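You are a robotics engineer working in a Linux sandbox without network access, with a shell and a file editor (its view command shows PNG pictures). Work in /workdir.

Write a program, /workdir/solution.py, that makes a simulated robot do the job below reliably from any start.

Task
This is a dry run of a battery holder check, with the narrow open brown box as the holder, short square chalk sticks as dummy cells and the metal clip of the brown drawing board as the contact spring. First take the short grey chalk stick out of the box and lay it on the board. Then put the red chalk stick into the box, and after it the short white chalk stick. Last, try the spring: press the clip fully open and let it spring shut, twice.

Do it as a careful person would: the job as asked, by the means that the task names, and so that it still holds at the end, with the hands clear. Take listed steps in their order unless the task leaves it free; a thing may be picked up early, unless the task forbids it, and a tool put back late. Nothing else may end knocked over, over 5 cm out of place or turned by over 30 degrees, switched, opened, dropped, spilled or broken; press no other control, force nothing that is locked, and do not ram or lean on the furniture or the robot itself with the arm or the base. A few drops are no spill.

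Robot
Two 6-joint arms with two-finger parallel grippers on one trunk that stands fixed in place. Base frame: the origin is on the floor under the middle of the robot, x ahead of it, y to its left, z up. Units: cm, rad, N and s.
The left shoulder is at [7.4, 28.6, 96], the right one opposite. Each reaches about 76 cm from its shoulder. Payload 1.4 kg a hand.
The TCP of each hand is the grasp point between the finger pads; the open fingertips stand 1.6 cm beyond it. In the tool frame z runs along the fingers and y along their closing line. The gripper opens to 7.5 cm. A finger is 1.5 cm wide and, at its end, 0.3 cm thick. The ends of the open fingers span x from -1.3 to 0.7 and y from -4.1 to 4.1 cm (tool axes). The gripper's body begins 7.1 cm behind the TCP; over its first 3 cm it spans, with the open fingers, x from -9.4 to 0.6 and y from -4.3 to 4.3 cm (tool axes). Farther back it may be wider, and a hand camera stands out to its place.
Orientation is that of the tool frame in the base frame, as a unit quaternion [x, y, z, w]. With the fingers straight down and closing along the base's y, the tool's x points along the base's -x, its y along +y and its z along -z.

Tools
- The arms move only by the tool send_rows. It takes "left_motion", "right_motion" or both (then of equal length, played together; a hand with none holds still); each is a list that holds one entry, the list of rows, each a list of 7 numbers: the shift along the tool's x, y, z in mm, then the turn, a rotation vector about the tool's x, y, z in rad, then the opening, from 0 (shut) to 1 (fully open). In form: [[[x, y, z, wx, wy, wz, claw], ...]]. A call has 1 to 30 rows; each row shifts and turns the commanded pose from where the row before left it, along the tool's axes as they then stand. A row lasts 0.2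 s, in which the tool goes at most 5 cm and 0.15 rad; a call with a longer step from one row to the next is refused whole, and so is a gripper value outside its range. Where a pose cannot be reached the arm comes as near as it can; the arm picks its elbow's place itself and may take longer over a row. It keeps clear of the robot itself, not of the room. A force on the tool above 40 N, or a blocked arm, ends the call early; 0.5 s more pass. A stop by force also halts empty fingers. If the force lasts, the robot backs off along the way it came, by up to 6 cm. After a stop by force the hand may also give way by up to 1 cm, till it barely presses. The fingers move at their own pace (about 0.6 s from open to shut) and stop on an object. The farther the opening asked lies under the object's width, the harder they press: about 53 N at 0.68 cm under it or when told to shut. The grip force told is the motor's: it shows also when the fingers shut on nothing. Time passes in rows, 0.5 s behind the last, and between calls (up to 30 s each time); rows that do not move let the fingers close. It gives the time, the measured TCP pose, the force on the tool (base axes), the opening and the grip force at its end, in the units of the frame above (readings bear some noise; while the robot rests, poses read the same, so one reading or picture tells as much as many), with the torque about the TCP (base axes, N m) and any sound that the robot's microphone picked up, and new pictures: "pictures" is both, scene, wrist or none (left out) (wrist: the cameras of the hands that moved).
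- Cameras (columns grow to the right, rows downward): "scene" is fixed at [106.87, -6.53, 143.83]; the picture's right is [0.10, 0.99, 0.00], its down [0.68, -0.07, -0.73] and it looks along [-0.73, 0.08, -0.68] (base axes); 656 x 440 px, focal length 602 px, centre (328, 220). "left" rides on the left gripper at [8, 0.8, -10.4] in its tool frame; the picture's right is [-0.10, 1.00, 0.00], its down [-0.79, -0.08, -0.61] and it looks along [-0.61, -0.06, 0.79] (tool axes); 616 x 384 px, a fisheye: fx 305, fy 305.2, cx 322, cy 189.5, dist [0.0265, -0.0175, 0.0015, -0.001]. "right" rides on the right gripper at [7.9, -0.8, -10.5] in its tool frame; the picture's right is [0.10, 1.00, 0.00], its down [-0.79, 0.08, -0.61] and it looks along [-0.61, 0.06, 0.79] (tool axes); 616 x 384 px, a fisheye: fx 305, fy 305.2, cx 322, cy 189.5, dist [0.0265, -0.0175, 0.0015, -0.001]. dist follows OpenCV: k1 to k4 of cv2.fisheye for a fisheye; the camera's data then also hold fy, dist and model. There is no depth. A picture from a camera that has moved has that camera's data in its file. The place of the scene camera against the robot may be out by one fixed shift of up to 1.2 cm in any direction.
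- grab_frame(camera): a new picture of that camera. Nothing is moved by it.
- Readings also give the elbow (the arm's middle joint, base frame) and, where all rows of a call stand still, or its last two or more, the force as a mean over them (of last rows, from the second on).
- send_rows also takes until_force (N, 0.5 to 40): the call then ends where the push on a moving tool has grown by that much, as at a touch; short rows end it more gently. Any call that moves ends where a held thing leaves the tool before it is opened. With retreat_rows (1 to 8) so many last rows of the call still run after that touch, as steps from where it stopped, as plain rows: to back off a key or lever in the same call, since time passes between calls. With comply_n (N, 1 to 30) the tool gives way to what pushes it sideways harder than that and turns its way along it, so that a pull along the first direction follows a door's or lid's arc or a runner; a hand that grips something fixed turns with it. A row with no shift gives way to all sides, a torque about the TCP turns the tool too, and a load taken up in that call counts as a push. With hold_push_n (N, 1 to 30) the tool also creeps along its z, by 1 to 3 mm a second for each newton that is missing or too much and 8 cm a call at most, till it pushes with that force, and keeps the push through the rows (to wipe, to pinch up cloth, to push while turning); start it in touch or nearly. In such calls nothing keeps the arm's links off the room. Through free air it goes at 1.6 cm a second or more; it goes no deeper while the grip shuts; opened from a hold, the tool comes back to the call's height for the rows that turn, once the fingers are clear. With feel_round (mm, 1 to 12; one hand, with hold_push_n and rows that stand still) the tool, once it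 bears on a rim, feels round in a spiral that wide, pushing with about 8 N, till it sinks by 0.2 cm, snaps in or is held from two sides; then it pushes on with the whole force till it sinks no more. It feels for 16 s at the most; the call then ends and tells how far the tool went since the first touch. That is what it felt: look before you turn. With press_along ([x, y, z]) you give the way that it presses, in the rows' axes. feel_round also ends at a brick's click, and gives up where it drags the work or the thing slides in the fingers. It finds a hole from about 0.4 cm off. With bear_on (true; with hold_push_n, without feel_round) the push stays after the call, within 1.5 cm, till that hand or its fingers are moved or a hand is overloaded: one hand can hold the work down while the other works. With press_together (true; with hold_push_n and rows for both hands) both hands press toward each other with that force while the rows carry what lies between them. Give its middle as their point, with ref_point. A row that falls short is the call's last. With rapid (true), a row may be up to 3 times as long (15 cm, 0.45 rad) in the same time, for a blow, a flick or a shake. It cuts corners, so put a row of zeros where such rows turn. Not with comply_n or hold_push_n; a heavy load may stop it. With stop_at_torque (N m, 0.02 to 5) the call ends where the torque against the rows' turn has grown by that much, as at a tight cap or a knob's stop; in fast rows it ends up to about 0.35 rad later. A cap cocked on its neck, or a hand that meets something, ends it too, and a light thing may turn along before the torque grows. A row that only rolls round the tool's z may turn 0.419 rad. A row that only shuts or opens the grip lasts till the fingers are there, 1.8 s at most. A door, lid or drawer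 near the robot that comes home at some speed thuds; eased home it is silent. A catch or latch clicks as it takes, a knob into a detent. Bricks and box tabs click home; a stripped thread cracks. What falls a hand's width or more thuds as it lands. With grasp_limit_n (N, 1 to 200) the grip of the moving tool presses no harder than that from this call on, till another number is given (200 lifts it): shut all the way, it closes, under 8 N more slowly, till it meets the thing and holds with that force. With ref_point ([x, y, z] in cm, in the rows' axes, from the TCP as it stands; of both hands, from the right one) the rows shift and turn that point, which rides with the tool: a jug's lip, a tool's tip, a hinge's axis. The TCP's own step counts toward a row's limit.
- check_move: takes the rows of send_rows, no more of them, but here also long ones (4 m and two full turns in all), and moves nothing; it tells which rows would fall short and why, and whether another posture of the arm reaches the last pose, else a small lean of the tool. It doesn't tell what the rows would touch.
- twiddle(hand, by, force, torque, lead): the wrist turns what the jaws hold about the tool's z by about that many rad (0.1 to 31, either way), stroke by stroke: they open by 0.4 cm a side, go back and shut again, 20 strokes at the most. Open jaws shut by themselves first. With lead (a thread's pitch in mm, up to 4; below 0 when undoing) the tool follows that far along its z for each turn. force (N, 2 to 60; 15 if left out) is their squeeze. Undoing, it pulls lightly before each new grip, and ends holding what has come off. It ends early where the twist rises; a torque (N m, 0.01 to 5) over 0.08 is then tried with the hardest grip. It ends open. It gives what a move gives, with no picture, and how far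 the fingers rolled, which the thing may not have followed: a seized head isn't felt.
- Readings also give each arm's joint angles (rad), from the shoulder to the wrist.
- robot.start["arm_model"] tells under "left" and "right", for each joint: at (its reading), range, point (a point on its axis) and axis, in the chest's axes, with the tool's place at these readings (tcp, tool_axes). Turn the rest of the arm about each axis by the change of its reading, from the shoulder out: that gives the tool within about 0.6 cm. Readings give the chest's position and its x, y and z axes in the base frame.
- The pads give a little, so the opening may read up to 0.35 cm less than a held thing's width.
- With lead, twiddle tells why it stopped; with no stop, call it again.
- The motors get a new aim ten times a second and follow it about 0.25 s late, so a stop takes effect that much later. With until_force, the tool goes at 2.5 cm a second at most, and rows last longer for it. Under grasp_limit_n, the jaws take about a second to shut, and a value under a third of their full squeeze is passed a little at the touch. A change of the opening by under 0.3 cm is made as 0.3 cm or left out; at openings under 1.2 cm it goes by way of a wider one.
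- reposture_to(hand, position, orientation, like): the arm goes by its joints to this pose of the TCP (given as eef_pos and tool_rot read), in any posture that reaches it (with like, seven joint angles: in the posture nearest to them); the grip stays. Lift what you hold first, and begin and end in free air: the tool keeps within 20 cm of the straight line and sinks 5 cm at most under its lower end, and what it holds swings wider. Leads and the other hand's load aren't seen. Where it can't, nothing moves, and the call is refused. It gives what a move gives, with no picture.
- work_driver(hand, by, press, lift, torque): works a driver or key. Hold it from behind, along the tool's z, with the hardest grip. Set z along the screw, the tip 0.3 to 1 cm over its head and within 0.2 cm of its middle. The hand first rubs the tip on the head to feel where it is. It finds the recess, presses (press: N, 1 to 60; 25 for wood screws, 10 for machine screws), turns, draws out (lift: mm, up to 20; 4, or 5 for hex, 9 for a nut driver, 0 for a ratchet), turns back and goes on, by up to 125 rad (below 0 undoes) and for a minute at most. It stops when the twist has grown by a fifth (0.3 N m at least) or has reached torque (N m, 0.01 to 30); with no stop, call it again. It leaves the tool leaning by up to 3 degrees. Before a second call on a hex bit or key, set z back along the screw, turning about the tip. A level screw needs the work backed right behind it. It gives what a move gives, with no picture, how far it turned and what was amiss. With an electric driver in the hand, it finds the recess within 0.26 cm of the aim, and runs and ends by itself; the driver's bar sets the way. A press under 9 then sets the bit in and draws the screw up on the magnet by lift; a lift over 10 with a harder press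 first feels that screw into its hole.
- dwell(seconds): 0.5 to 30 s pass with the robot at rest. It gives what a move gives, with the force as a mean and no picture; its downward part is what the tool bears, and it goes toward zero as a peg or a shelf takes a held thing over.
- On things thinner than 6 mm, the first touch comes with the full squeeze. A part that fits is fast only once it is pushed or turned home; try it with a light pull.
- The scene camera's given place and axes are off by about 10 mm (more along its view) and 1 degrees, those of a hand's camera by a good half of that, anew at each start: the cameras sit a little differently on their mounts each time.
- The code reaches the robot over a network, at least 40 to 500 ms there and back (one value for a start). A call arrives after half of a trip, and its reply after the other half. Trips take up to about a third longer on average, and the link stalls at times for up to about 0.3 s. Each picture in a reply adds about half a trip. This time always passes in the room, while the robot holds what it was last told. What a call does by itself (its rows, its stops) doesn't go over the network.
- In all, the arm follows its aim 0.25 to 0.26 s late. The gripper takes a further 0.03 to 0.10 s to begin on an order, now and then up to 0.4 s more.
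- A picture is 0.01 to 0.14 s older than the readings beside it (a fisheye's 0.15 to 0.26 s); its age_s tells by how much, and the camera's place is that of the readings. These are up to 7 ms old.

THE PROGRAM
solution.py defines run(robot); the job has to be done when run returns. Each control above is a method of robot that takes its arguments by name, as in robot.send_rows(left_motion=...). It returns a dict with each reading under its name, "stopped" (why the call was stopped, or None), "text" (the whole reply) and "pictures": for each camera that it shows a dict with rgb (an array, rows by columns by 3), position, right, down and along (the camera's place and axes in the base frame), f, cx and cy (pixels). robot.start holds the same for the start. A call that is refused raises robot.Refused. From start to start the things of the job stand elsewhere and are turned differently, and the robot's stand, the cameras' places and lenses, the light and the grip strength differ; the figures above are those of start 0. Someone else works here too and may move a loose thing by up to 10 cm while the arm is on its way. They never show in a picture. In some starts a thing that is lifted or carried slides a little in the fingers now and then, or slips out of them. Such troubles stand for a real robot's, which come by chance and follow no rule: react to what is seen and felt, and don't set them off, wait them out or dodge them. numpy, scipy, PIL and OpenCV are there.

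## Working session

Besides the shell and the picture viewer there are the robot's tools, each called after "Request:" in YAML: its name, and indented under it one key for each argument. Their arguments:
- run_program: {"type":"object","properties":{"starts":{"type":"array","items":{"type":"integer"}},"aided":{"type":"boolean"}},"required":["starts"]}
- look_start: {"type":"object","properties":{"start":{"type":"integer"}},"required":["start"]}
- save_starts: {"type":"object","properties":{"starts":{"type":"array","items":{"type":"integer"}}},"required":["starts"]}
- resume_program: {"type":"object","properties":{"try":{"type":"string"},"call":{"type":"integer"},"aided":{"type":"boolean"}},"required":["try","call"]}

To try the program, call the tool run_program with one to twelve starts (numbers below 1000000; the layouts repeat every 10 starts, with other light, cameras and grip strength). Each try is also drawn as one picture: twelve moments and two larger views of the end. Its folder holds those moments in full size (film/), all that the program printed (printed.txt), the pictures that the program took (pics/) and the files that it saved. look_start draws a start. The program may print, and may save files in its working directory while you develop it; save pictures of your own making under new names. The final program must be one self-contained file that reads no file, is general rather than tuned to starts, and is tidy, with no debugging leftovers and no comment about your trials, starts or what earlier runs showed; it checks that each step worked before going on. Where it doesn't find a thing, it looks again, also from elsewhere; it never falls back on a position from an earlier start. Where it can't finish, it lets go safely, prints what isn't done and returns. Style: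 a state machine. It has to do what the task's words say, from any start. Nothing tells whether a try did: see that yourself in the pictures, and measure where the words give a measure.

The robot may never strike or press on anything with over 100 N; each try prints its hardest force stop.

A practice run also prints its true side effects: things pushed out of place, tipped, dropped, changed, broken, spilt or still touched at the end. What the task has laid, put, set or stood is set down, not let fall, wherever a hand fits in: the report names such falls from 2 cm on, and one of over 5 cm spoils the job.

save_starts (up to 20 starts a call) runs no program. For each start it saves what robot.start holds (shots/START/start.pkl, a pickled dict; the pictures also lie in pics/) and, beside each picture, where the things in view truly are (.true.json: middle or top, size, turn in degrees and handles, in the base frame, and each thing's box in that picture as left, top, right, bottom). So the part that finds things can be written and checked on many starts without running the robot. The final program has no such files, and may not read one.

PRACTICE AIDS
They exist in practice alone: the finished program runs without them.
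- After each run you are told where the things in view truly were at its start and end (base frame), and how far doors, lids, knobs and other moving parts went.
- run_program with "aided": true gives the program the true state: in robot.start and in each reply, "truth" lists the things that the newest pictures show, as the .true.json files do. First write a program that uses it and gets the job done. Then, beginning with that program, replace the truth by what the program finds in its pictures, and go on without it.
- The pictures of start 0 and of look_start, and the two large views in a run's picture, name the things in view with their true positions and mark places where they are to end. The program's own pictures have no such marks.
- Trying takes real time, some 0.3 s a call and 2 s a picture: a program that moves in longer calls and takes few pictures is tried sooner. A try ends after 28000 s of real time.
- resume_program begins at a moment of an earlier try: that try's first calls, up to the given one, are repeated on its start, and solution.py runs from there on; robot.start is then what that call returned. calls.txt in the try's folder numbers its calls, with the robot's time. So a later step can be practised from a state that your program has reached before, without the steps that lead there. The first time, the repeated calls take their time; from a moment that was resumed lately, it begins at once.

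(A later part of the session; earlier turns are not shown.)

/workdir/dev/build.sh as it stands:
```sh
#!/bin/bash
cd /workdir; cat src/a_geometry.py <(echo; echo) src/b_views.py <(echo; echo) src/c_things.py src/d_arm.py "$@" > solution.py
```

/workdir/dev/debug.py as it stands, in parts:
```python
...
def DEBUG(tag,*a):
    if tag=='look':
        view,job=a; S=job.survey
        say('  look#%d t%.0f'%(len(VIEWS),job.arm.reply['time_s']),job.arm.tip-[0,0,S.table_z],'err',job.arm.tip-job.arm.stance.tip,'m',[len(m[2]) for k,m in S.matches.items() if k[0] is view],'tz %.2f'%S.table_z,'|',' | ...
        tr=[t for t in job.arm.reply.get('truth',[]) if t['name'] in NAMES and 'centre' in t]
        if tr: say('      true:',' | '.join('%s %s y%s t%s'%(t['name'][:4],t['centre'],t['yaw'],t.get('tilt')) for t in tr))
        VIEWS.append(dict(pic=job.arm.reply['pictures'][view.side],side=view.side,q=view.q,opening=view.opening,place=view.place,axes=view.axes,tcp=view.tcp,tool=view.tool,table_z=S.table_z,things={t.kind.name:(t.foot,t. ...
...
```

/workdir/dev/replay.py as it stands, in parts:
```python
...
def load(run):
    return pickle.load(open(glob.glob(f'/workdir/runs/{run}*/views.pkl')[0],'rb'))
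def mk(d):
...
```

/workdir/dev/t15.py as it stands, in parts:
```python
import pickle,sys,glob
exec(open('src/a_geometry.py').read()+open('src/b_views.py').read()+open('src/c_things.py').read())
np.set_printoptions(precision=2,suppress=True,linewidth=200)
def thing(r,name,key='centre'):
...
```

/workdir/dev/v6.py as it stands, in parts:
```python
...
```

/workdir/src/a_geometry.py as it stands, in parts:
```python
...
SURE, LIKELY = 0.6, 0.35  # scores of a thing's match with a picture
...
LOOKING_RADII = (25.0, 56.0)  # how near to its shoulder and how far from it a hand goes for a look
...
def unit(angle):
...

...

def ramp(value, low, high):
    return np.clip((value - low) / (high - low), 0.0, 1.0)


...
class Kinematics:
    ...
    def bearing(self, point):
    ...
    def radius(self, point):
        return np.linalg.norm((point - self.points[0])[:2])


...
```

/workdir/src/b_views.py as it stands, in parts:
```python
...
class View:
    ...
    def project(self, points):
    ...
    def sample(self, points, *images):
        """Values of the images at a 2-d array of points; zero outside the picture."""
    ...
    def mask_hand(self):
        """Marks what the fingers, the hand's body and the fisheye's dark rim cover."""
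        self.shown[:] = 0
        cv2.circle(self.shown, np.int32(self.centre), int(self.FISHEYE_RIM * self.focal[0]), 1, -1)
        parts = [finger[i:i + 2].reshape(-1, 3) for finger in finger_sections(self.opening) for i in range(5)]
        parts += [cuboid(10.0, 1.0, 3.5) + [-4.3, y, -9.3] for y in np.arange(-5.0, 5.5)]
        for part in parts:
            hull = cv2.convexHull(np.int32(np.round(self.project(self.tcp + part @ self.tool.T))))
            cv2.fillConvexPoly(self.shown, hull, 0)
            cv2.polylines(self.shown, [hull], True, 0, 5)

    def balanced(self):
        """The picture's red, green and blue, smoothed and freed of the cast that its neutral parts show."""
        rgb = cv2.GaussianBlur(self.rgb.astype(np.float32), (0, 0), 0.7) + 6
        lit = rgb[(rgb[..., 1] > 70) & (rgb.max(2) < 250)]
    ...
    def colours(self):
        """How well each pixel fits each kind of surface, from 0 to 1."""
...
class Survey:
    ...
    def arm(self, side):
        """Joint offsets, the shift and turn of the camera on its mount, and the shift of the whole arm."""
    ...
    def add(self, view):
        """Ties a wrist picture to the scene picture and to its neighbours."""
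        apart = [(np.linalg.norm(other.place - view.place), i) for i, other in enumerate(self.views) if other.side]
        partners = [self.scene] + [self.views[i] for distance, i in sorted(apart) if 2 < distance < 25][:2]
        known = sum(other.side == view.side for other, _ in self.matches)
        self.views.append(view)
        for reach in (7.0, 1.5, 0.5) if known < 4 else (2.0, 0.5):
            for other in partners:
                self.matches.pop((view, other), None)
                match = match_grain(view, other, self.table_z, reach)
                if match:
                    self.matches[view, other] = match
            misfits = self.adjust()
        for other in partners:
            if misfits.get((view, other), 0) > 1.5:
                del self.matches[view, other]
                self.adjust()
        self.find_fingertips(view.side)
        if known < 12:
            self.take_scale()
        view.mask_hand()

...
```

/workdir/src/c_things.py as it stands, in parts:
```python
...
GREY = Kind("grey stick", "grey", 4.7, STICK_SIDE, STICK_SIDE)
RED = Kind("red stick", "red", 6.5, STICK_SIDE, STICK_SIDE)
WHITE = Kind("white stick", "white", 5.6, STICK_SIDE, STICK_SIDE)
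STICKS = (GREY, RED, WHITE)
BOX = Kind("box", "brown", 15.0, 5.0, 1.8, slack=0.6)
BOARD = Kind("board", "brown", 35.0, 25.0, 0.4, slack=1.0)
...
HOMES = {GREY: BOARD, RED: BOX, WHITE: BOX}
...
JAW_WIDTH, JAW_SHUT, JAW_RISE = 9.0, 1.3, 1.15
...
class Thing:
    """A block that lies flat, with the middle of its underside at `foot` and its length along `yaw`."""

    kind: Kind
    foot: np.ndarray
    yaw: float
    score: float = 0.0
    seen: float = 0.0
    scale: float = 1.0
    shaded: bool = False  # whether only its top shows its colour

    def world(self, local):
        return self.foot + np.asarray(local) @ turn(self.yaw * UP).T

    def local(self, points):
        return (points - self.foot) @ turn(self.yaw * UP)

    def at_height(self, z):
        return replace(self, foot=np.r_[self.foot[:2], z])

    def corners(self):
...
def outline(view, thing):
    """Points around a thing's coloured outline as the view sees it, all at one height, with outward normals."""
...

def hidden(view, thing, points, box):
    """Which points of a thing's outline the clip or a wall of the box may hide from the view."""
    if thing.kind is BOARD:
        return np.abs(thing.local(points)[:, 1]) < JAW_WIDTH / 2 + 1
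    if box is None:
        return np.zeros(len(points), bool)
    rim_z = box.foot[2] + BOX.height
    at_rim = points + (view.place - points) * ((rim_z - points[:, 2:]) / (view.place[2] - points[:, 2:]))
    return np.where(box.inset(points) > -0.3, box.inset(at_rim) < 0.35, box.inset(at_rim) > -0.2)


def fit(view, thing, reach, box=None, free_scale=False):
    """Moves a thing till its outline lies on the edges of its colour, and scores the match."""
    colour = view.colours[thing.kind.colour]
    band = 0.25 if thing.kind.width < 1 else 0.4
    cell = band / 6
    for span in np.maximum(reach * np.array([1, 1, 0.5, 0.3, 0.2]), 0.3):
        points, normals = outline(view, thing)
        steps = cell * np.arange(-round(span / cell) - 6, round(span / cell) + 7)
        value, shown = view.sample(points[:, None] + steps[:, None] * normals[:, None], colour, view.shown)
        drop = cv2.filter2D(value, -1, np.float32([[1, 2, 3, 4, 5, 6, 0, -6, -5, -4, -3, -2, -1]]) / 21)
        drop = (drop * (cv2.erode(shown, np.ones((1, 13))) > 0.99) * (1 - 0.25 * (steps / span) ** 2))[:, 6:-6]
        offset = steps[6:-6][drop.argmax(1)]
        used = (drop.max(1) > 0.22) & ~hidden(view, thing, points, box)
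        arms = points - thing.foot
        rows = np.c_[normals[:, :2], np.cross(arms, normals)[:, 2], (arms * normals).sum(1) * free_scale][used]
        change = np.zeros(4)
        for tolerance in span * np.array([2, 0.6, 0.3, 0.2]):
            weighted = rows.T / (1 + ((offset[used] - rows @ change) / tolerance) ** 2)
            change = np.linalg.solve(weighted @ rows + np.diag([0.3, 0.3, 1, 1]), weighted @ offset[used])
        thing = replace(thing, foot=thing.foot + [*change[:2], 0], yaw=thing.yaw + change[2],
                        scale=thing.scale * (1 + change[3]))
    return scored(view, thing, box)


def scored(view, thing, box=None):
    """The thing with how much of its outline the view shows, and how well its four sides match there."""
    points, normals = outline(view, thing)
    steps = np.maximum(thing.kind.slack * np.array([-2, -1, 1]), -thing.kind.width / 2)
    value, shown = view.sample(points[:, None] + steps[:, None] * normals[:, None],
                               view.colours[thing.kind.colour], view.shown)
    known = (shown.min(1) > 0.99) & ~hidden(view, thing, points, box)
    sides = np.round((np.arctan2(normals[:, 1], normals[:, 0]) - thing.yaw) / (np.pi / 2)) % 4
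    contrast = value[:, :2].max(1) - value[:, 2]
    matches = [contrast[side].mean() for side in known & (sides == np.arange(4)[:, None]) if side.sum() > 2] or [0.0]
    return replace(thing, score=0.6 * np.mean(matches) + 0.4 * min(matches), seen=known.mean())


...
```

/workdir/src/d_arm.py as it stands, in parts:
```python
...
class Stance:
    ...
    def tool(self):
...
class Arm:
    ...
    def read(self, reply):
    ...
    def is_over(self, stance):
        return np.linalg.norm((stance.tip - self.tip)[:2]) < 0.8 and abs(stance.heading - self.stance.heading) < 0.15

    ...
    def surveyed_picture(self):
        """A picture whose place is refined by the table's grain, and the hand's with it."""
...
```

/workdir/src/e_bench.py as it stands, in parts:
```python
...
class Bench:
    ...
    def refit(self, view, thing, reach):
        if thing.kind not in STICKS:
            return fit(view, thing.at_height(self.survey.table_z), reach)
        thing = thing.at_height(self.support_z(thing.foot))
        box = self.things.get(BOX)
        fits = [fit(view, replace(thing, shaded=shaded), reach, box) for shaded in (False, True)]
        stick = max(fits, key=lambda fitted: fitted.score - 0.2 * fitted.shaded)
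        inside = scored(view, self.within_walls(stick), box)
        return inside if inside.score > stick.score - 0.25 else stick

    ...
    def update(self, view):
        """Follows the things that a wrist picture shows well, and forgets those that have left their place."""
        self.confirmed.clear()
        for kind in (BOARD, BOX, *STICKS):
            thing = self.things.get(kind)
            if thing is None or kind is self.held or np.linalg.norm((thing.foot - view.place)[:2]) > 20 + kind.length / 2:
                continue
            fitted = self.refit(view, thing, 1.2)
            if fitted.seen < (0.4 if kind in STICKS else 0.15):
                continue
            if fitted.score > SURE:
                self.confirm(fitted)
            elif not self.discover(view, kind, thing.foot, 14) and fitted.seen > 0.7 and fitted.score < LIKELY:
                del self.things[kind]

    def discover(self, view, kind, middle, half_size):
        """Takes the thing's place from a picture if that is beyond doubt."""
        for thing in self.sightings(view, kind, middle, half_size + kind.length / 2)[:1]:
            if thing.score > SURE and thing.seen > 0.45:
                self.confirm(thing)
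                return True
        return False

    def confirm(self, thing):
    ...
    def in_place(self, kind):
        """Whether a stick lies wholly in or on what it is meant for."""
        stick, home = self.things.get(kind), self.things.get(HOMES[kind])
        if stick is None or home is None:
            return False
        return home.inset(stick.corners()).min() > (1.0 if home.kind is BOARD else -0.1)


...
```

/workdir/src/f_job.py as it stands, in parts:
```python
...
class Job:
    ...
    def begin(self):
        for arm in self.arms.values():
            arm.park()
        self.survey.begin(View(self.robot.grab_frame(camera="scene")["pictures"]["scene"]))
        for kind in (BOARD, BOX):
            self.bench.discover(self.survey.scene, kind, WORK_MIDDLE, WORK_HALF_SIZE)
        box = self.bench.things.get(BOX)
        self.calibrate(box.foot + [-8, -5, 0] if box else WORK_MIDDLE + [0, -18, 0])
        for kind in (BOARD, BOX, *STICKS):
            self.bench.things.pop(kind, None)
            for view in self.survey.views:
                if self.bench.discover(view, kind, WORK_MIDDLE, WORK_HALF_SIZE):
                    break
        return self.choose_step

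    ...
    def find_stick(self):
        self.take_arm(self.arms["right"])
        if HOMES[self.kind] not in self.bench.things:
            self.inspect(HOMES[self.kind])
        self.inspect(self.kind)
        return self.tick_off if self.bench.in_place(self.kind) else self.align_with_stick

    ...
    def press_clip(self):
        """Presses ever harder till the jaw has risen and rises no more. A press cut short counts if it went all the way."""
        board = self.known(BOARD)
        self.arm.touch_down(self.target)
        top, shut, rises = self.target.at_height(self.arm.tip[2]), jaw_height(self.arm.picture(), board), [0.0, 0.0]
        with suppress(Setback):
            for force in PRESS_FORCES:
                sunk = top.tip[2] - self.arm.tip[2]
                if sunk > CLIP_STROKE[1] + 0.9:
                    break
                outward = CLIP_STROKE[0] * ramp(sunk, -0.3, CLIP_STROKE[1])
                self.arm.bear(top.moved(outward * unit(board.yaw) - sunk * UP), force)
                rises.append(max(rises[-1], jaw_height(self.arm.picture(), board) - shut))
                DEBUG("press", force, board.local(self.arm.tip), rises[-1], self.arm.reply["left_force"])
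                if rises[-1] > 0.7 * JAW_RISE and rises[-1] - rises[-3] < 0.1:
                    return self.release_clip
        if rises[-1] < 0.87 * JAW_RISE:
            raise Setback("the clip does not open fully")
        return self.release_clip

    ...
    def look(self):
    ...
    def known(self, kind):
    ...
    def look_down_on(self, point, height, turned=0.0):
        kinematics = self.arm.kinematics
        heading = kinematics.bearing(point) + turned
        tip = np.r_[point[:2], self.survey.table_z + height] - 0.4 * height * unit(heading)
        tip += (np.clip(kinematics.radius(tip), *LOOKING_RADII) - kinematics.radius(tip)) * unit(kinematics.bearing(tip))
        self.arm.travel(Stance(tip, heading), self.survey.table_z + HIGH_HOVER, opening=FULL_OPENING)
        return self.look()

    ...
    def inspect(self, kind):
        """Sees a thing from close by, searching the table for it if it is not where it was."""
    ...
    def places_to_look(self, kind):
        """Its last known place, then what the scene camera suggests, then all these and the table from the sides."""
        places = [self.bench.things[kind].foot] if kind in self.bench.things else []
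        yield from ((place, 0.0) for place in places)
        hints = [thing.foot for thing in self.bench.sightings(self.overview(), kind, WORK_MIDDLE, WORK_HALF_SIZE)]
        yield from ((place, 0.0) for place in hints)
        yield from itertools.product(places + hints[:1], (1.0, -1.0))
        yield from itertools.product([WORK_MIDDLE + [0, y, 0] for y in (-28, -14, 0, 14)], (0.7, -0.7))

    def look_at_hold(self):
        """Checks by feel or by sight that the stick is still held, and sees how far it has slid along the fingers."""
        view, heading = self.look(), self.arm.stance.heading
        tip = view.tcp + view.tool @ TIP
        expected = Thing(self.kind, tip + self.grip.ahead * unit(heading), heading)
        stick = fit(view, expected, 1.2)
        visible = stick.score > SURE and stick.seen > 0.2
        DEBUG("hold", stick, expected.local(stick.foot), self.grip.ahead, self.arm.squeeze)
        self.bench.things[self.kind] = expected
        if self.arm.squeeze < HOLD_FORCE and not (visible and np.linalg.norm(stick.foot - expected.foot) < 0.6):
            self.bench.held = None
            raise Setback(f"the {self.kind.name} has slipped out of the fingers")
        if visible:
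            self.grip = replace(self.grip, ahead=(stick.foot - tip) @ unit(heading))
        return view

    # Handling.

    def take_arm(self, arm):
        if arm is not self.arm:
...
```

View /workdir/tmp/a.png

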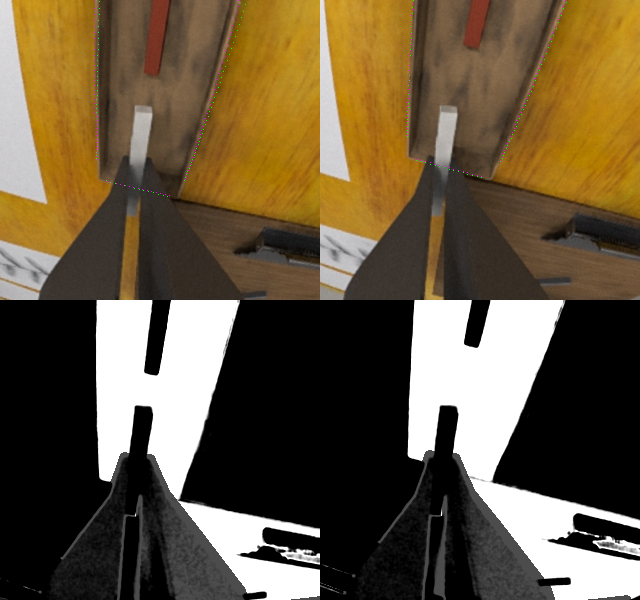

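```bash
cd /workdir && python - <<'E'
import re
def sub(path, old, new, count=1):
    s=open(path).read()
    assert s.count(old)>=1, (path, old)
    if count==1: assert s.count(old)==1, (path, old, s.count(old))
    open(path,'w').write(s.replace(old,new))
c='src/c_things.py'
sub(c,'''    shaded: bool = False  # whether only its top shows its colour
''','''    shaded: bool = False  # whether only its top shows its colour
    pinned: bool = False  # whether both a side and an end of it were seen
''')
sub(c,'''def hidden(view, thing, points, box):
    """Which points of a thing's outline the clip or a wall of the box may hide from the view."""
    if thing.kind is BOARD:
        return np.abs(thing.local(points)[:, 1]) < JAW_WIDTH / 2 + 1
    if box is None:
        return np.zeros(len(points), bool)
    rim_z = box.foot[2] + BOX.height
    at_rim = points + (view.place - points) * ((rim_z - points[:, 2:]) / (view.place[2] - points[:, 2:]))
    return np.where(box.inset(points) > -0.3, box.inset(at_rim) < 0.35, box.inset(at_rim) > -0.2)


def fit(view, thing, reach, box=None, free_scale=False):''','''def hidden(view, thing, points, neighbour):
    """Which points of an outline may not show: the board's for its clip, the box's for the board, a stick's for the box."""
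    if thing.kind is BOARD:
        return np.abs(thing.local(points)[:, 1]) < JAW_WIDTH / 2 + 1
    if neighbour is None:
        return np.zeros(len(points), bool)
    top = neighbour.foot[2] + neighbour.kind.height
    inset = neighbour.inset(points + (view.place - points) * ((top - points[:, 2:]) / (view.place[2] - points[:, 2:])))
    if thing.kind is BOX:
        return inset > -0.8
    return np.where(neighbour.inset(points) > -0.3, inset < 0.35, inset > -0.2)


def fit(view, thing, reach, neighbour=None, free_scale=False):''')
sub(c,'~hidden(view, thing, points, box)','~hidden(view, thing, points, neighbour)',2)
sub(c,'''    return scored(view, thing, box)


def scored(view, thing, box=None):''','''    return scored(view, thing, neighbour)


def scored(view, thing, neighbour=None):''')
sub(c,'''    matches = [contrast[side].mean() for side in known & (sides == np.arange(4)[:, None]) if side.sum() > 2] or [0.0]
    return replace(thing, score=0.6 * np.mean(matches) + 0.4 * min(matches), seen=known.mean())''',
'''    shown_sides = [side for side in range(4) if np.sum(known & (sides == side)) > 2]
    matches = [contrast[known & (sides == side)].mean() for side in shown_sides] or [0.0]
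    return replace(thing, score=0.6 * np.mean(matches) + 0.4 * min(matches), seen=known.mean(),
                   pinned=len({side % 2 for side in shown_sides}) == 2)''')
b='src/b_views.py'
sub(b,'''        for part in parts:
            hull = cv2.convexHull(np.int32(np.round(self.project(self.tcp + part @ self.tool.T))))
            cv2.fillConvexPoly(self.shown, hull, 0)
            cv2.polylines(self.shown, [hull], True, 0, 5)
''','''        for part in parts:
            self.mask(self.tcp + part @ self.tool.T)

    def mask(self, corners):
        hull = cv2.convexHull(np.int32(np.round(self.project(corners))))
        cv2.fillConvexPoly(self.shown, hull, 0)
        cv2.polylines(self.shown, [hull], True, 0, 5)
''')
sub(b,'(7.0, 1.5, 0.5)','(9.0, 1.5, 0.5)')
e='src/e_bench.py'
sub(e,'''            return fit(view, thing.at_height(self.survey.table_z), reach)
''','''            return fit(view, thing.at_height(self.survey.table_z), reach, self.things.get(BOARD))
''')
sub(e,'''            if thing is None or kind is self.held or np.linalg.norm((thing.foot - view.place)[:2]) > 20 + kind.length / 2:
                continue
            fitted = self.refit(view, thing, 1.2)
            if fitted.seen < (0.4 if kind in STICKS else 0.15):
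                continue
            if fitted.score > SURE:
                self.confirm(fitted)
''','''            if thing is None or kind is self.held or span(thing.foot, view.place) > 20 + kind.length / 2:
                continue
            fitted = self.refit(view, thing, 1.2)
            if fitted.seen < (0.4 if kind in STICKS else 0.15):
                continue
            if fitted.score > SURE and (fitted.pinned or span(fitted.foot, thing.foot) < 0.7):
                self.confirm(fitted)
''')
sub(e,'''            if thing.score > SURE and thing.seen > 0.45:''','''            if thing.score > SURE and thing.seen > 0.45 and (thing.pinned or kind is GREY):''')
sub(e,'''        return home.inset(stick.corners()).min() > (1.0 if home.kind is BOARD else -0.1)
''','''        margins = (1.0, 1.0) if home.kind is BOARD else (0.3, -0.1)
        extent = np.abs(home.local(stick.corners())[:, :2]).max(0)
        return all(extent + margins < (home.kind.length / 2, home.kind.width / 2))
''')
a='src/a_geometry.py'
sub(a,'''def ramp(value''','''def span(first, second):
    """The distance between two points as seen from above."""
    return np.linalg.norm((first - second)[:2])


def ramp(value''')
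sub(a,"return np.linalg.norm((point - self.points[0])[:2])","return span(point, self.points[0])")
d='src/d_arm.py'
sub(d,"np.linalg.norm((stance.tip - self.tip)[:2])","span(stance.tip, self.tip)",2)
f='src/f_job.py'
sub(f,'''        for kind in (BOARD, BOX, *STICKS):
            self.bench.things.pop(kind, None)''','''        for kind in (BOARD, BOX, RED, WHITE):
            self.bench.things.pop(kind, None)''')
sub(f,'''        if HOMES[self.kind] not in self.bench.things:
            self.inspect(HOMES[self.kind])
        self.inspect(self.kind)
''','''        for kind in (BOARD, BOX):
            if kind not in self.bench.things:
                self.inspect(kind)
        self.inspect(self.kind)
''')
sub(f,'''        places = [self.bench.things[kind].foot] if kind in self.bench.things else []
''','''        last = self.bench.things.get(kind, self.bench.things.get(BOX) if kind is GREY else None)
        places = [last.foot] if last else []
''')
sub(f,'''        view, heading = self.look(), self.arm.stance.heading
''','''        view, heading = self.arm.surveyed_picture(), self.arm.stance.heading
''')
sub(f,'''        if visible:
            self.grip = replace(self.grip, ahead=(stick.foot - tip) @ unit(heading))
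        return view
''','''        if visible:
            self.grip = replace(self.grip, ahead=(stick.foot - tip) @ unit(heading))
        view.mask(replace(stick if visible else expected, scale=1.3).corners())
        self.bench.update(view)
        DEBUG("look", view, self)
        return view
''')
E
grep -n "span" src/*.py
```

```text
src/a_geometry.py:62:def span(first, second):
src/a_geometry.py:143:        return span(point, self.points[0])
src/b_views.py:148:    span, expected_span = complex(*np.diff(apexes, axis=0)[0]), complex(*np.diff(expected, axis=0)[0])
src/b_views.py:149:    size, tilt = abs(span / expected_span), np.angle(span / expected_span)
src/c_things.py:105:    for span in np.maximum(reach * np.array([1, 1, 0.5, 0.3, 0.2]), 0.3):
src/c_things.py:107:        steps = cell * np.arange(-round(span / cell) - 6, round(span / cell) + 7)
src/c_things.py:110:        drop = (drop * (cv2.erode(shown, np.ones((1, 13))) > 0.99) * (1 - 0.25 * (steps / span) ** 2))[:, 6:-6]
src/c_things.py:116:        for tolerance in span * np.array([2, 0.6, 0.3, 0.2]):
src/d_arm.py:106:        return span(stance.tip, self.tip) < 0.8 and abs(stance.heading - self.stance.heading) < 0.15
src/d_arm.py:163:        if span(stance.tip, self.tip) > 2 or abs(stance.heading - self.stance.heading) > 0.3:
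src/e_bench.py:61:            if thing is None or kind is self.held or span(thing.foot, view.place) > 20 + kind.length / 2:
src/e_bench.py:66:            if fitted.score > SURE and (fitted.pinned or span(fitted.foot, thing.foot) < 0.7):
```

```bash
cd /workdir && sed -i 's/def span(first, second)/def flat_distance(first, second)/; s/return span(point/return flat_distance(point/' src/a_geometry.py && sed -i 's/\bspan(/flat_distance(/g' src/d_arm.py src/e_bench.py && dev/build.sh src/e_bench.py src/f_job.py dev/debug.py && python -c "import solution" && python dev/v6.py box 038_start31:17 038_start31:18 && awk 'length>120{print FILENAME": "FNR": "length}' src/*.py; cat dev/w2.py | head -40; time python dev/w2.py | tail -15
```

```text
038_start31:17 box 58.26 -14.68 y89 s1.00 v0.63 -> box 58.37 -14.73 y90 s1.00 v0.59
038_start31:18 box 58.37 -14.73 y90 s0.60 v0.53 -> box 58.40 -14.78 y90 s0.60 v0.54
src/c_things.py: 88: 124
src/f_job.py: 178: 124
src/f_job.py: 236: 121
# benchmark of finding things in the saved scene pictures
exec(open('/workdir/dev/replay.py').read())
from multiprocessing import Pool
NM['drawing board']=BOARD
def one(n):
    st=pickle.load(open(f'shots/{n}/start.pkl','rb'))
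    T={NM[t['name']]:t for t in json.load(open(f'shots/{n}/pics/000_scene.true.json'))['things'] if 'centre' in t and t['name'] in NM}
    v=View(st['pictures']['scene']); S=FS(); S.table_z=76; S.kinematics=KIN; b=Bench(S); out=[]
    for k in (BOARD,BOX,*STICKS):
        L=b.sightings(v,k,WORK_MIDDLE,WORK_HALF_SIZE+k.length/2)
        ok=b.discover(v,k,WORK_MIDDLE,WORK_HALF_SIZE)
        if k not in T: out.append((np.nan,max([t.score for t in L],default=0) if 0 else 0)); continue
        good=[t.score for t in L if np.linalg.norm(t.foot[:2]-T[k]['centre'][:2])<4.5]; bad=[t.score for t in L if np.linalg.norm(t.foot[:2]-T[k]['centre'][:2])>=4.5]
        out.append((max(good,default=0),max(bad,default=0)))
    return out
N=list(range(20))+[33]+list(range(100,159))
with Pool(2) as p: R=np.array(p.map(one,N))
for j,k in enumerate((BOARD,BOX,*STICKS)):
    g,bad=R[:,j].T; print(k.name,'n',np.isfinite(g).sum(),'pct',np.nanpercentile(g,[5,25,50]),'weak',[(n,round(x,2)) for n,x in zip(N,g.tolist()) if x<0.7],'false',[(n,round(x,2)) for n,x in zip(N,bad.tolist()) if x>0.55])
board n 80 pct [0.52 0.95 1.  ] weak [(33, 0.64), (114, 0.0), (116, 0.66), (126, 0.46), (127, 0.52), (141, 0.48), (154, 0.48)] false [(114, 0.96)]
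box n 67 pct [0.92 0.96 0.99] weak [(101, 0.64), (114, 0.0)] false [(33, 0.7), (103, 0.63), (114, 0.96), (123, 0.69), (143, 0.89), (153, 0.64)]
grey stick n 80 pct [0.84 0.97 0.99] weak [(114, 0.0)] false [(6, 0.88), (14, 0.71), (19, 0.6), (110, 0.72), (114, 0.98), (119, 0.68), (122, 0.59), (124, 0.7), (125, 0.71), (126, 0.68), (129, 0.75), (131, 0.72), (134, 0.6), (135, 0.58), (136, 0.73), (144, 0.74), (146, 0.56), (149, 0.72), (151, 0.58), (154, 0.66)]
red stick n 80 pct [0.68 0.84 0.91] weak [(106, 0.0), (114, 0.0), (116, 0.58), (129, 0.69), (132, 0.36)] false [(106, 0.8), (114, 0.96), (142, 0.78)]
white stick n 80 pct [0.64 0.8  0.91] weak [(8, 0.69), (114, 0.0), (128, 0.61), (138, 0.54), (148, 0.64), (158, 0.61)] false [(8, 0.56), (114, 0.73), (128, 0.76)]
real	1m6.810s
user	2m7.902s
sys	0m3.541s
```

```bash
cd /workdir && python - <<'E'
exec(open('dev/replay.py').read())
V=load('038_start31'); v,b=mk(V[18]); _,b0=mk(V[17])
box=b0.things[BOX]; bd=b.things[BOARD]
p,n=outline(v,box)
top=bd.foot[2]+0.4
ins=bd.inset(p+(v.place-p)*((top-p[:,2:])/(v.place[2]-p[:,2:])))
val,sh=v.sample(p[:,None]+np.array([-1.2,-.6,.6])[:,None]*n[:,None],v.colours['brown'],v.shown)
for i in np.where(n[:,1]>0.7)[0]: print(p[i],ins[i].round(2),val[i],sh[i].min())
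print(V[18]['truth'])
E
```

```text
[60.49 -5.99 76.63] -2.36 [1. 1. 0.] 1.0
[60.19 -5.99 76.63] -2.05 [1. 1. 0.] 0.0
[59.9  -5.99 76.63] -1.74 [1.   1.   0.75] 0.0
[59.6  -5.99 76.63] -1.43 [1.   0.16 0.08] 0.0
[59.31 -5.99 76.63] -1.12 [0. 0. 0.] 0.0
[59.01 -5.99 76.63] -0.84 [0. 0. 0.] 0.8125
[58.72 -5.99 76.63] -0.83 [0. 0. 0.] 0.0
[58.42 -5.99 76.63] -0.81 [0.35 0.   0.  ] 0.0
[58.12 -5.99 76.63] -0.8 [1.   0.01 0.  ] 0.0
[57.83 -5.99 76.63] -0.78 [1.   1.   0.01] 0.0
[57.53 -5.99 76.63] -0.77 [1.   1.   0.36] 0.0
[57.24 -5.99 76.63] -0.75 [1. 1. 1.] 0.0
[56.94 -5.99 76.63] -0.74 [1. 1. 1.] 0.71875
[56.65 -5.99 76.63] -0.72 [1. 1. 1.] 1.0
[56.35 -5.99 76.63] -0.71 [1. 1. 1.] 1.0
[{'name': 'grey pastel stick', 'centre': [44.5, 9.9, 76.7], 'size': [4.7, 0.6, 0.6], 'yaw': 45.0, 'tilt': 0, 'foot_top_z': [76.4, 77.0]}, {'name': 'sanguine pastel stick', 'centre': [58.0, -17.0, 76.5], 'size': [6.5, 0.6, 0.6], 'yaw': -91.0, 'tilt': 0, 'foot_top_z': [76.1, 76.8]}, {'name': 'white pastel stick', 'centre': [58.1, -9.6, 80.0], 'size': [5.6, 0.6, 0.6], 'yaw': -86.0, 'tilt': 21, 'foot_top_z': [78.8, 81.2]}, {'name': 'willow charcoal box', 'centre': [57.8, -14.0, 76.9], 'size': [15.0, 5.0, 1.8], 'yaw': -91.0, 'tilt': 0, 'foot_top_z': [76.0, 77.8]}, {'name': 'drawing board', 'centre': [44.5, 12.9, 76.9], 'size': [25.0, 35.0, 1.8], 'yaw': -178.0, 'tilt': 0, 'foot_top_z': [76.0, 77.8]}]
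```

```bash
cd /workdir && sed -i 's/return inset > -0.8/return inset > -1.5/' src/c_things.py && python - <<'E'
def sub(path, old, new):
    s=open(path).read(); assert s.count(old)==1,(path,old); open(path,'w').write(s.replace(old,new))
sub('src/c_things.py','''    """Which points of an outline may not show: the board's for its clip, the box's for the board, a stick's for the box."""''','''    """Which points of an outline may be lost: the board's at its clip, the box's at the board, a stick's at a wall."""''')
sub('src/f_job.py','''        """Presses ever harder till the jaw has risen and rises no more. A press cut short counts if it went all the way."""''','''        """Presses ever harder till the jaw has risen and rises no more. A press cut short counts if it was full."""''')
sub('src/f_job.py','''        tip += (np.clip(kinematics.radius(tip), *LOOKING_RADII) - kinematics.radius(tip)) * unit(kinematics.bearing(tip))
''','''        radius = kinematics.radius(tip)
        tip += (np.clip(radius, *LOOKING_RADII) - radius) * unit(kinematics.bearing(tip))
''')
E
dev/build.sh src/e_bench.py src/f_job.py dev/debug.py && python -c "import solution" && python dev/v6.py box 038_start31:17 038_start31:18 && awk 'length>120{print FILENAME": "FNR": "length}' src/*.py
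```

```text
038_start31:17 box 58.26 -14.68 y89 s1.00 v0.63 -> box 58.37 -14.73 y90 s1.00 v0.59
038_start31:18 box 58.37 -14.73 y90 s0.60 v0.53 -> box 58.39 -14.78 y90 s1.00 v0.53
```

Request:
run_program:
  starts: [31,33,106,114,116,117,120,132,142,128,143,154]
  aided: true

```text
start 31: the program ran to its end; ended at 217 s after 140 calls; force stops 0; side effects: none; picture: runs/042_start31/film.png
truly, at the start (base frame, cm): grey pastel stick middle [58.0, -14.0, 76.5], turned 0.0 degrees; drawing board top [44.5, 14.1, 76.4], turned -178.0 degrees; sanguine pastel stick middle [40.9, -14.7, 76.3], turned 22.0 degrees; willow box top [58.0, -14.0, 76.1], turned -90.0 degrees; white pastel stick middle [51.6, -15.3, 76.3], turned 142.0 degrees; drawing board clip middle [45.1, -1.3, 77.4], turned to -0.0 degrees (shut 0.0, open 32.0); drawing board middle [44.5, 12.9, 76.9], turned -178.0 degrees; willow charcoal box middle [58.0, -14.0, 76.9], turned -90.0 degrees
truly, at the end (base frame, cm): grey pastel stick middle [44.6, 9.9, 76.7], turned 45.0 degrees; drawing board top [44.5, 14.1, 76.4], turned -178.0 degrees; sanguine pastel stick middle [58.3, -17.0, 76.5], turned -94.0 degrees; willow box top [57.8, -14.0, 76.1], turned -90.0 degrees; white pastel stick middle [57.0, -13.5, 76.5], turned 88.0 degrees; drawing board clip middle [45.1, -1.3, 77.4], turned to -0.0 degrees (shut 0.0, open 32.0); drawing board middle [44.5, 12.9, 76.9], turned -178.0 degrees
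truly, parts that move: drawing board clip turns from 0 (shut) to 32 (open) degrees: -0 at the start, -0 to 32 on the way, -0 at the end
The job is done.

start 33: the program ran to its end; ended at 273 s after 138 calls; force stops 0; side effects: none; picture: runs/042_start33/film.png
truly, at the start (base frame, cm): grey pastel stick middle [63.0, -14.0, 76.5], turned 0.0 degrees; drawing board top [52.4, 11.7, 76.4], turned -3.0 degrees; sanguine pastel stick middle [54.0, -11.9, 76.3], turned -170.0 degrees; willow box top [63.0, -14.0, 76.1], turned -90.0 degrees; white pastel stick middle [47.8, -10.0, 76.3], turned 104.0 degrees; drawing board clip middle [53.0, 27.1, 77.4], turned to -0.0 degrees (shut 0.0, open 32.0); drawing board middle [52.4, 12.9, 76.9], turned -3.0 degrees; willow charcoal box middle [63.0, -14.0, 76.9], turned -90.0 degrees
truly, at the end (base frame, cm): grey pastel stick middle [51.0, 7.3, 76.7], turned 39.0 degrees; drawing board top [52.4, 11.7, 76.4], turned -3.0 degrees; sanguine pastel stick middle [63.8, -16.4, 76.5], turned -93.0 degrees; willow box top [62.9, -13.9, 76.1], turned -90.0 degrees; white pastel stick middle [62.4, -14.3, 76.5], turned -91.0 degrees; drawing board clip middle [53.0, 27.1, 77.4], turned to -0.0 degrees (shut 0.0, open 32.0); drawing board middle [52.4, 12.9, 76.9], turned -3.0 degrees
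truly, parts that move: drawing board clip turns from 0 (shut) to 32 (open) degrees: -0 at the start, -0 to 32 on the way, -0 at the end
The job is done.

start 106: the program ran to its end; ended at 211 s after 139 calls; force stops 0; side effects: none; picture: runs/042_start106/film.png
truly, at the start (base frame, cm): grey pastel stick middle [53.0, -14.0, 76.5], turned 0.0 degrees; drawing board top [39.0, 18.2, 76.4], turned 4.0 degrees; sanguine pastel stick middle [33.3, -16.6, 76.3], turned 52.0 degrees; willow box top [53.0, -14.0, 76.1], turned -90.0 degrees; white pastel stick middle [44.3, -15.2, 76.3], turned 95.0 degrees; drawing board clip middle [38.0, 33.6, 77.4], turned to -0.0 degrees (shut 0.0, open 32.0); drawing board middle [38.9, 19.4, 76.9], turned 4.0 degrees; willow charcoal box middle [53.0, -14.0, 76.9], turned -90.0 degrees; soft charcoal pencil middle [66.7, -27.5, 76.3], turned -170.0 degrees; medium charcoal pencil middle [70.0, -28.6, 76.3], turned -168.0 degrees; paper blending stump middle [73.6, -22.9, 76.6], turned 17.0 degrees; medium charcoal pencil middle [74.2, -13.6, 76.4], turned 107.0 degrees; pot sketch middle [75.2, -10.1, 76.0], its own corners [[60.9, 1.1, 76.0], [59.9, -19.9, 76.0], [89.6, -21.2, 76.0], [90.5, -0.3, 76.0]], 100% lying open
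truly, at the end (base frame, cm): grey pastel stick middle [40.2, 12.6, 76.7], turned 52.0 degrees; drawing board top [39.0, 18.2, 76.4], turned 4.0 degrees; sanguine pastel stick middle [52.8, -17.3, 76.5], turned 90.0 degrees; willow box top [52.8, -14.1, 76.1], turned -90.0 degrees; white pastel stick middle [52.7, -10.2, 76.5], turned 90.0 degrees; drawing board clip middle [38.0, 33.6, 77.4], turned to -0.0 degrees (shut 0.0, open 32.0); drawing board middle [38.9, 19.4, 76.9], turned 4.0 degrees; willow charcoal box middle [52.8, -14.1, 76.9], turned -90.0 degrees
truly, parts that move: drawing board clip turns from 0 (shut) to 32 (open) degrees: -0 at the start, -0 to 32 on the way, -0 at the end
The job is done.

start 114: the program ran to its end; ended at 212 s after 135 calls; force stops 0; side effects: none; picture: runs/042_start114/film.png
truly, at the start (base frame, cm): grey pastel stick middle [53.0, -14.0, 76.5], turned 0.0 degrees; drawing board top [41.0, 16.1, 76.4], turned 1.0 degrees; sanguine pastel stick middle [32.2, -5.7, 76.3], turned 90.0 degrees; willow box top [53.0, -14.0, 76.1], turned -90.0 degrees; white pastel stick middle [37.7, -9.3, 76.3], turned 65.0 degrees; drawing board clip middle [40.7, 31.5, 77.4], turned to -0.0 degrees (shut 0.0, open 32.0); drawing board middle [41.0, 17.3, 76.9], turned 1.0 degrees; sandpaper block middle [62.0, -52.0, 76.4], turned -70.0 degrees; sponge middle [60.5, -76.0, 77.6]; vinyl eraser middle [71.0, -43.0, 76.6], turned 15.0 degrees; soft charcoal pencil middle [66.7, -27.5, 76.3], turned -170.0 degrees; willow charcoal box middle [53.0, -14.0, 76.9], turned -90.0 degrees; thin paper stump middle [73.0, -64.5, 76.4], turned 5.0 degrees; small blending brush middle [74.0, -60.0, 76.4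], turned -13.0 degrees
truly, at the end (base frame, cm): grey pastel stick middle [39.9, 11.9, 76.7], turned 51.0 degrees; drawing board top [41.0, 16.1, 76.4], turned 1.0 degrees; sanguine pastel stick middle [52.8, -17.0, 76.5], turned 91.0 degrees; willow box top [52.7, -14.0, 76.1], turned -90.0 degrees; white pastel stick middle [53.0, -10.2, 76.5], turned 90.0 degrees; drawing board clip middle [40.7, 31.5, 77.4], turned to -0.0 degrees (shut 0.0, open 32.0); drawing board middle [41.0, 17.3, 76.9], turned 1.0 degrees; willow charcoal box middle [52.7, -14.0, 76.9], turned -90.0 degrees
truly, parts that move: drawing board clip turns from 0 (shut) to 32 (open) degrees: -0 at the start, -0 to 32 on the way, -0 at the end
The job is done.

start 116: the program ran to its end; ended at 220 s after 137 calls; force stops 0; side effects: none; picture: runs/042_start116/film.png
truly, at the start (base frame, cm): grey pastel stick middle [53.0, -14.0, 76.5], turned 0.0 degrees; drawing board top [39.0, 18.2, 76.4], turned 4.0 degrees; sanguine pastel stick middle [33.3, -16.6, 76.3], turned 52.0 degrees; willow box top [53.0, -14.0, 76.1], turned -90.0 degrees; white pastel stick middle [44.3, -15.2, 76.3], turned 95.0 degrees; drawing board clip middle [38.0, 33.6, 77.4], turned to -0.0 degrees (shut 0.0, open 32.0); drawing board middle [38.9, 19.4, 76.9], turned 4.0 degrees; willow charcoal box middle [53.0, -14.0, 76.9], turned -90.0 degrees; soft charcoal pencil middle [66.7, -27.5, 76.3], turned -170.0 degrees; medium charcoal pencil middle [70.0, -28.6, 76.3], turned -168.0 degrees; finished leaf study middle [71.5, 24.5, 76.0], its own corners [[56.1, 34.2, 76.0], [57.2, 13.2, 76.0], [86.9, 14.8, 76.2], [85.8, 35.7, 76.0]], 100% lying open; paper blending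 stump middle [73.6, -22.9, 76.6], turned 17.0 degrees; medium charcoal pencil middle [74.2, -13.6, 76.4], turned 107.0 degrees; pot sketch middle [75.2, -10.1, 76.0], its own corners [[60.9, 1.1, 76.0], [59.9, -19.9, 76.0], [89.6, -21.2, 76.0], [90.5, -0.3, 76.0]], 100% lying open
truly, at the end (base frame, cm): grey pastel stick middle [39.6, 13.4, 76.7], turned 53.0 degrees; drawing board top [39.0, 18.2, 76.4], turned 4.0 degrees; sanguine pastel stick middle [52.7, -17.2, 76.5], turned 90.0 degrees; willow box top [52.7, -14.0, 76.1], turned -90.0 degrees; white pastel stick middle [52.4, -10.6, 76.5], turned 90.0 degrees; drawing board clip middle [38.0, 33.6, 77.4], turned to -0.0 degrees (shut 0.0, open 32.0); drawing board middle [38.9, 19.4, 76.9], turned 4.0 degrees; willow charcoal box middle [52.7, -14.0, 76.9], turned -90.0 degrees
truly, parts that move: drawing board clip turns from 0 (shut) to 32 (open) degrees: -0 at the start, -0 to 32 on the way, -0 at the end
The job is done.

start 117: the program ran to its end; ended at 218 s after 132 calls; force stops 0; side effects: none; picture: runs/042_start117/film.png
truly, at the start (base frame, cm): grey pastel stick middle [58.0, -14.0, 76.5], turned 0.0 degrees; drawing board top [48.0, 16.2, 76.4], turned 180.0 degrees; sanguine pastel stick middle [46.7, -21.0, 76.3], turned 177.0 degrees; willow box top [58.0, -14.0, 76.1], turned -90.0 degrees; white pastel stick middle [38.5, -16.1, 76.3], turned 31.0 degrees; drawing board clip middle [48.0, 0.8, 77.4], turned to -0.0 degrees (shut 0.0, open 32.0); drawing board middle [48.0, 15.0, 76.9], turned 180.0 degrees; willow charcoal box middle [58.0, -14.0, 76.9], turned -90.0 degrees; soft charcoal pencil middle [71.7, -27.5, 76.3], turned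 -170.0 degrees
truly, at the end (base frame, cm): grey pastel stick middle [44.0, 9.3, 76.7], turned 45.0 degrees; drawing board top [48.0, 16.2, 76.4], turned 180.0 degrees; sanguine pastel stick middle [58.1, -17.3, 76.5], turned 90.0 degrees; willow box top [57.6, -14.0, 76.1], turned -90.0 degrees; white pastel stick middle [58.5, -10.1, 76.5], turned 91.0 degrees; drawing board clip middle [48.0, 0.8, 77.4], turned to -0.0 degrees (shut 0.0, open 32.0); drawing board middle [48.0, 15.0, 76.9], turned 180.0 degrees
truly, parts that move: drawing board clip turns from 0 (shut) to 32 (open) degrees: -0 at the start, -0 to 32 on the way, -0 at the end
The job is done.

start 120: the program ran to its end; ended at 214 s after 128 calls; force stops 0; side effects: none; picture: runs/042_start120/film.png
truly, at the start (base frame, cm): grey pastel stick middle [63.0, -19.0, 76.5], turned 0.0 degrees; drawing board top [49.8, 16.4, 76.4], turned -176.0 degrees; sanguine pastel stick middle [43.8, -15.2, 76.3], turned -47.0 degrees; willow box top [63.0, -19.0, 76.1], turned -90.0 degrees; white pastel stick middle [52.5, -20.3, 76.3], turned 3.0 degrees; drawing board clip middle [50.9, 1.0, 77.4], turned to -0.0 degrees (shut 0.0, open 32.0); drawing board middle [49.9, 15.2, 76.9], turned -176.0 degrees
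truly, at the end (base frame, cm): grey pastel stick middle [47.8, 9.5, 76.7], turned 43.0 degrees; drawing board top [49.8, 16.4, 76.4], turned -176.0 degrees; sanguine pastel stick middle [63.2, -22.4, 76.5], turned -91.0 degrees; willow box top [62.7, -18.9, 76.1], turned -90.0 degrees; white pastel stick middle [63.3, -15.5, 76.5], turned 89.0 degrees; drawing board clip middle [50.9, 1.0, 77.4], turned to -0.0 degrees (shut 0.0, open 32.0); drawing board middle [49.9, 15.2, 76.9], turned -176.0 degrees
truly, parts that move: drawing board clip turns from 0 (shut) to 32 (open) degrees: -0 at the start, -0 to 32 on the way, -0 at the end
The job is done.

start 132: the program ran to its end; ended at 258 s after 141 calls; force stops 0; side effects: none; picture: runs/042_start132/film.png
truly, at the start (base frame, cm): grey pastel stick middle [58.0, -9.0, 76.5], turned 0.0 degrees; drawing board top [48.0, 21.2, 76.4], turned 180.0 degrees; sanguine pastel stick middle [47.9, -2.2, 76.3], turned 161.0 degrees; willow box top [58.0, -9.0, 76.1], turned -90.0 degrees; white pastel stick middle [50.6, -7.9, 76.3], turned -41.0 degrees; drawing board clip middle [48.0, 5.8, 77.4], turned to -0.0 degrees (shut 0.0, open 32.0); drawing board middle [48.0, 20.0, 76.9], turned 180.0 degrees; sandpaper block middle [67.0, -47.0, 76.4], turned -70.0 degrees; sponge middle [65.5, -71.0, 77.6]
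truly, at the end (base frame, cm): grey pastel stick middle [40.4, 13.5, 76.7], turned 53.0 degrees; drawing board top [48.0, 21.2, 76.4], turned 180.0 degrees; sanguine pastel stick middle [57.9, -12.0, 76.5], turned -91.0 degrees; willow box top [57.6, -9.2, 76.1], turned -92.0 degrees; white pastel stick middle [58.4, -5.7, 76.5], turned 92.0 degrees; drawing board clip middle [48.0, 5.8, 77.4], turned to -0.0 degrees (shut 0.0, open 32.0); drawing board middle [48.0, 20.0, 76.9], turned 180.0 degrees
truly, parts that move: drawing board clip turns from 0 (shut) to 32 (open) degrees: -0 at the start, -0 to 32 on the way, -0 at the end
The job is done.

start 142: the program ran to its end; ended at 229 s after 140 calls; force stops 0; side effects: none; picture: runs/042_start142/film.png
truly, at the start (base frame, cm): grey pastel stick middle [58.0, -9.0, 76.5], turned 0.0 degrees; drawing board top [48.0, 21.2, 76.4], turned 180.0 degrees; sanguine pastel stick middle [47.9, -2.2, 76.3], turned 161.0 degrees; willow box top [58.0, -9.0, 76.1], turned -90.0 degrees; white pastel stick middle [50.6, -7.9, 76.3], turned -41.0 degrees; drawing board clip middle [48.0, 5.8, 77.4], turned to -0.0 degrees (shut 0.0, open 32.0); drawing board middle [48.0, 20.0, 76.9], turned 180.0 degrees; sandpaper block middle [67.0, -47.0, 76.4], turned -70.0 degrees; sponge middle [65.5, -71.0, 77.6]
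truly, at the end (base frame, cm): grey pastel stick middle [40.6, 13.8, 76.7], turned 52.0 degrees; drawing board top [48.0, 21.2, 76.4], turned 180.0 degrees; sanguine pastel stick middle [58.4, -12.0, 76.5], turned -90.0 degrees; willow box top [58.1, -8.8, 76.1], turned -90.0 degrees; white pastel stick middle [58.1, -5.3, 76.5], turned 91.0 degrees; drawing board clip middle [48.0, 5.8, 77.4], turned to -0.0 degrees (shut 0.0, open 32.0); drawing board middle [48.0, 20.0, 76.9], turned 180.0 degrees
truly, parts that move: drawing board clip turns from 0 (shut) to 32 (open) degrees: -0 at the start, -0 to 32 on the way, -0 at the end
Setback in find_clip: the board is not where it was
The job is done.

start 128: the program ran to its end; ended at 213 s after 127 calls; force stops 0; side effects: none; picture: runs/042_start128/film.png
truly, at the start (base frame, cm): grey pastel stick middle [58.0, -9.0, 76.5], turned 0.0 degrees; drawing board top [44.2, 22.5, 76.4], turned 172.0 degrees; sanguine pastel stick middle [49.0, -15.0, 76.3], turned 88.0 degrees; willow box top [58.0, -9.0, 76.1], turned -90.0 degrees; white pastel stick middle [34.7, -12.4, 76.3], turned -114.0 degrees; drawing board clip middle [42.1, 7.2, 77.4], turned to -0.0 degrees (shut 0.0, open 32.0); drawing board middle [44.0, 21.3, 76.9], turned 172.0 degrees; willow charcoal box middle [58.0, -9.0, 76.9], turned -90.0 degrees; soft charcoal pencil middle [71.7, -22.5, 76.3], turned -170.0 degrees; medium charcoal pencil middle [75.0, -23.6, 76.3], turned -168.0 degrees
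truly, at the end (base frame, cm): grey pastel stick middle [38.8, 15.8, 76.7], turned 54.0 degrees; drawing board top [44.2, 22.5, 76.4], turned 172.0 degrees; sanguine pastel stick middle [58.1, -12.3, 76.5], turned 91.0 degrees; willow box top [57.7, -9.3, 76.1], turned -90.0 degrees; white pastel stick middle [58.2, -5.1, 76.5], turned -86.0 degrees; drawing board clip middle [42.1, 7.2, 77.4], turned to -0.0 degrees (shut 0.0, open 32.0); drawing board middle [44.0, 21.3, 76.9], turned 172.0 degrees
truly, parts that move: drawing board clip turns from 0 (shut) to 32 (open) degrees: -0 at the start, -0 to 32 on the way, -0 at the end
The job is done.

start 143: the program ran to its end; ended at 524 s after 263 calls; force stops 0; side effects: none; picture: runs/042_start143/film.png
truly, at the start (base frame, cm): grey pastel stick middle [63.0, -14.0, 76.5], turned 0.0 degrees; drawing board top [52.4, 11.7, 76.4], turned -3.0 degrees; sanguine pastel stick middle [54.0, -11.9, 76.3], turned -170.0 degrees; willow box top [63.0, -14.0, 76.1], turned -90.0 degrees; white pastel stick middle [47.8, -10.0, 76.3], turned 104.0 degrees; drawing board clip middle [53.0, 27.1, 77.4], turned to -0.0 degrees (shut 0.0, open 32.0); drawing board middle [52.4, 12.9, 76.9], turned -3.0 degrees; willow charcoal box middle [63.0, -14.0, 76.9], turned -90.0 degrees
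truly, at the end (base frame, cm): grey pastel stick middle [51.0, 7.0, 76.7], turned 39.0 degrees; drawing board top [52.4, 11.7, 76.4], turned -3.0 degrees; sanguine pastel stick middle [66.1, -16.2, 76.5], turned -89.0 degrees; willow box top [65.5, -13.1, 76.1], turned -88.0 degrees; white pastel stick middle [66.4, -10.2, 76.8], turned 90.0 degrees; drawing board clip middle [53.0, 27.1, 77.4], turned to -0.0 degrees (shut 0.0, open 32.0); drawing board middle [52.4, 12.9, 76.9], turned -3.0 degrees
truly, parts that move: drawing board clip turns from 0 (shut) to 32 (open) degrees: -0 at the start, -0 to 32 on the way, -0 at the end
Setback in check_laid: the white stick does not lie where it should
Setback in lift: stopped in row 3 (right hand): the held thing left the tool; the commanded pose is now the measured one
Setback in carry: the hand does not come to rest over the box
Setback in carry: the hand does not come to rest over the box
Setback in carry: the hand does not come to rest over the box
Setback in carry: the hand does not come to rest over the box
Setback in grasp: the fingers do not get down beside the white stick
The job is done.

start 154: the program ran to its end; ended at 241 s after 137 calls; force stops 0; side effects: none; picture: runs/042_start154/film.png
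truly, at the start (base frame, cm): grey pastel stick middle [53.0, -14.0, 76.5], turned 0.0 degrees; drawing board top [41.0, 16.1, 76.4], turned 1.0 degrees; sanguine pastel stick middle [32.2, -5.7, 76.3], turned 90.0 degrees; willow box top [53.0, -14.0, 76.1], turned -90.0 degrees; white pastel stick middle [37.7, -9.3, 76.3], turned 65.0 degrees; drawing board clip middle [40.7, 31.5, 77.4], turned to -0.0 degrees (shut 0.0, open 32.0); drawing board middle [41.0, 17.3, 76.9], turned 1.0 degrees; sandpaper block middle [62.0, -52.0, 76.4], turned -70.0 degrees; willow charcoal box middle [53.0, -14.0, 76.9], turned -90.0 degrees
truly, at the end (base frame, cm): grey pastel stick middle [39.4, 11.1, 76.7], turned 51.0 degrees; drawing board top [41.0, 16.1, 76.4], turned 1.0 degrees; sanguine pastel stick middle [52.6, -16.9, 76.5], turned 90.0 degrees; willow box top [52.8, -13.8, 76.1], turned -90.0 degrees; white pastel stick middle [52.5, -10.3, 76.5], turned 90.0 degrees; drawing board clip middle [40.7, 31.5, 77.4], turned to -0.0 degrees (shut 0.0, open 32.0); drawing board middle [41.0, 17.3, 76.9], turned 1.0 degrees; willow charcoal box middle [52.8, -13.8, 76.9], turned -90.0 degrees
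truly, parts that move: drawing board clip turns from 0 (shut) to 32 (open) degrees: -0 at the start, -0 to 32 on the way, -0 at the end
The job is done.
```

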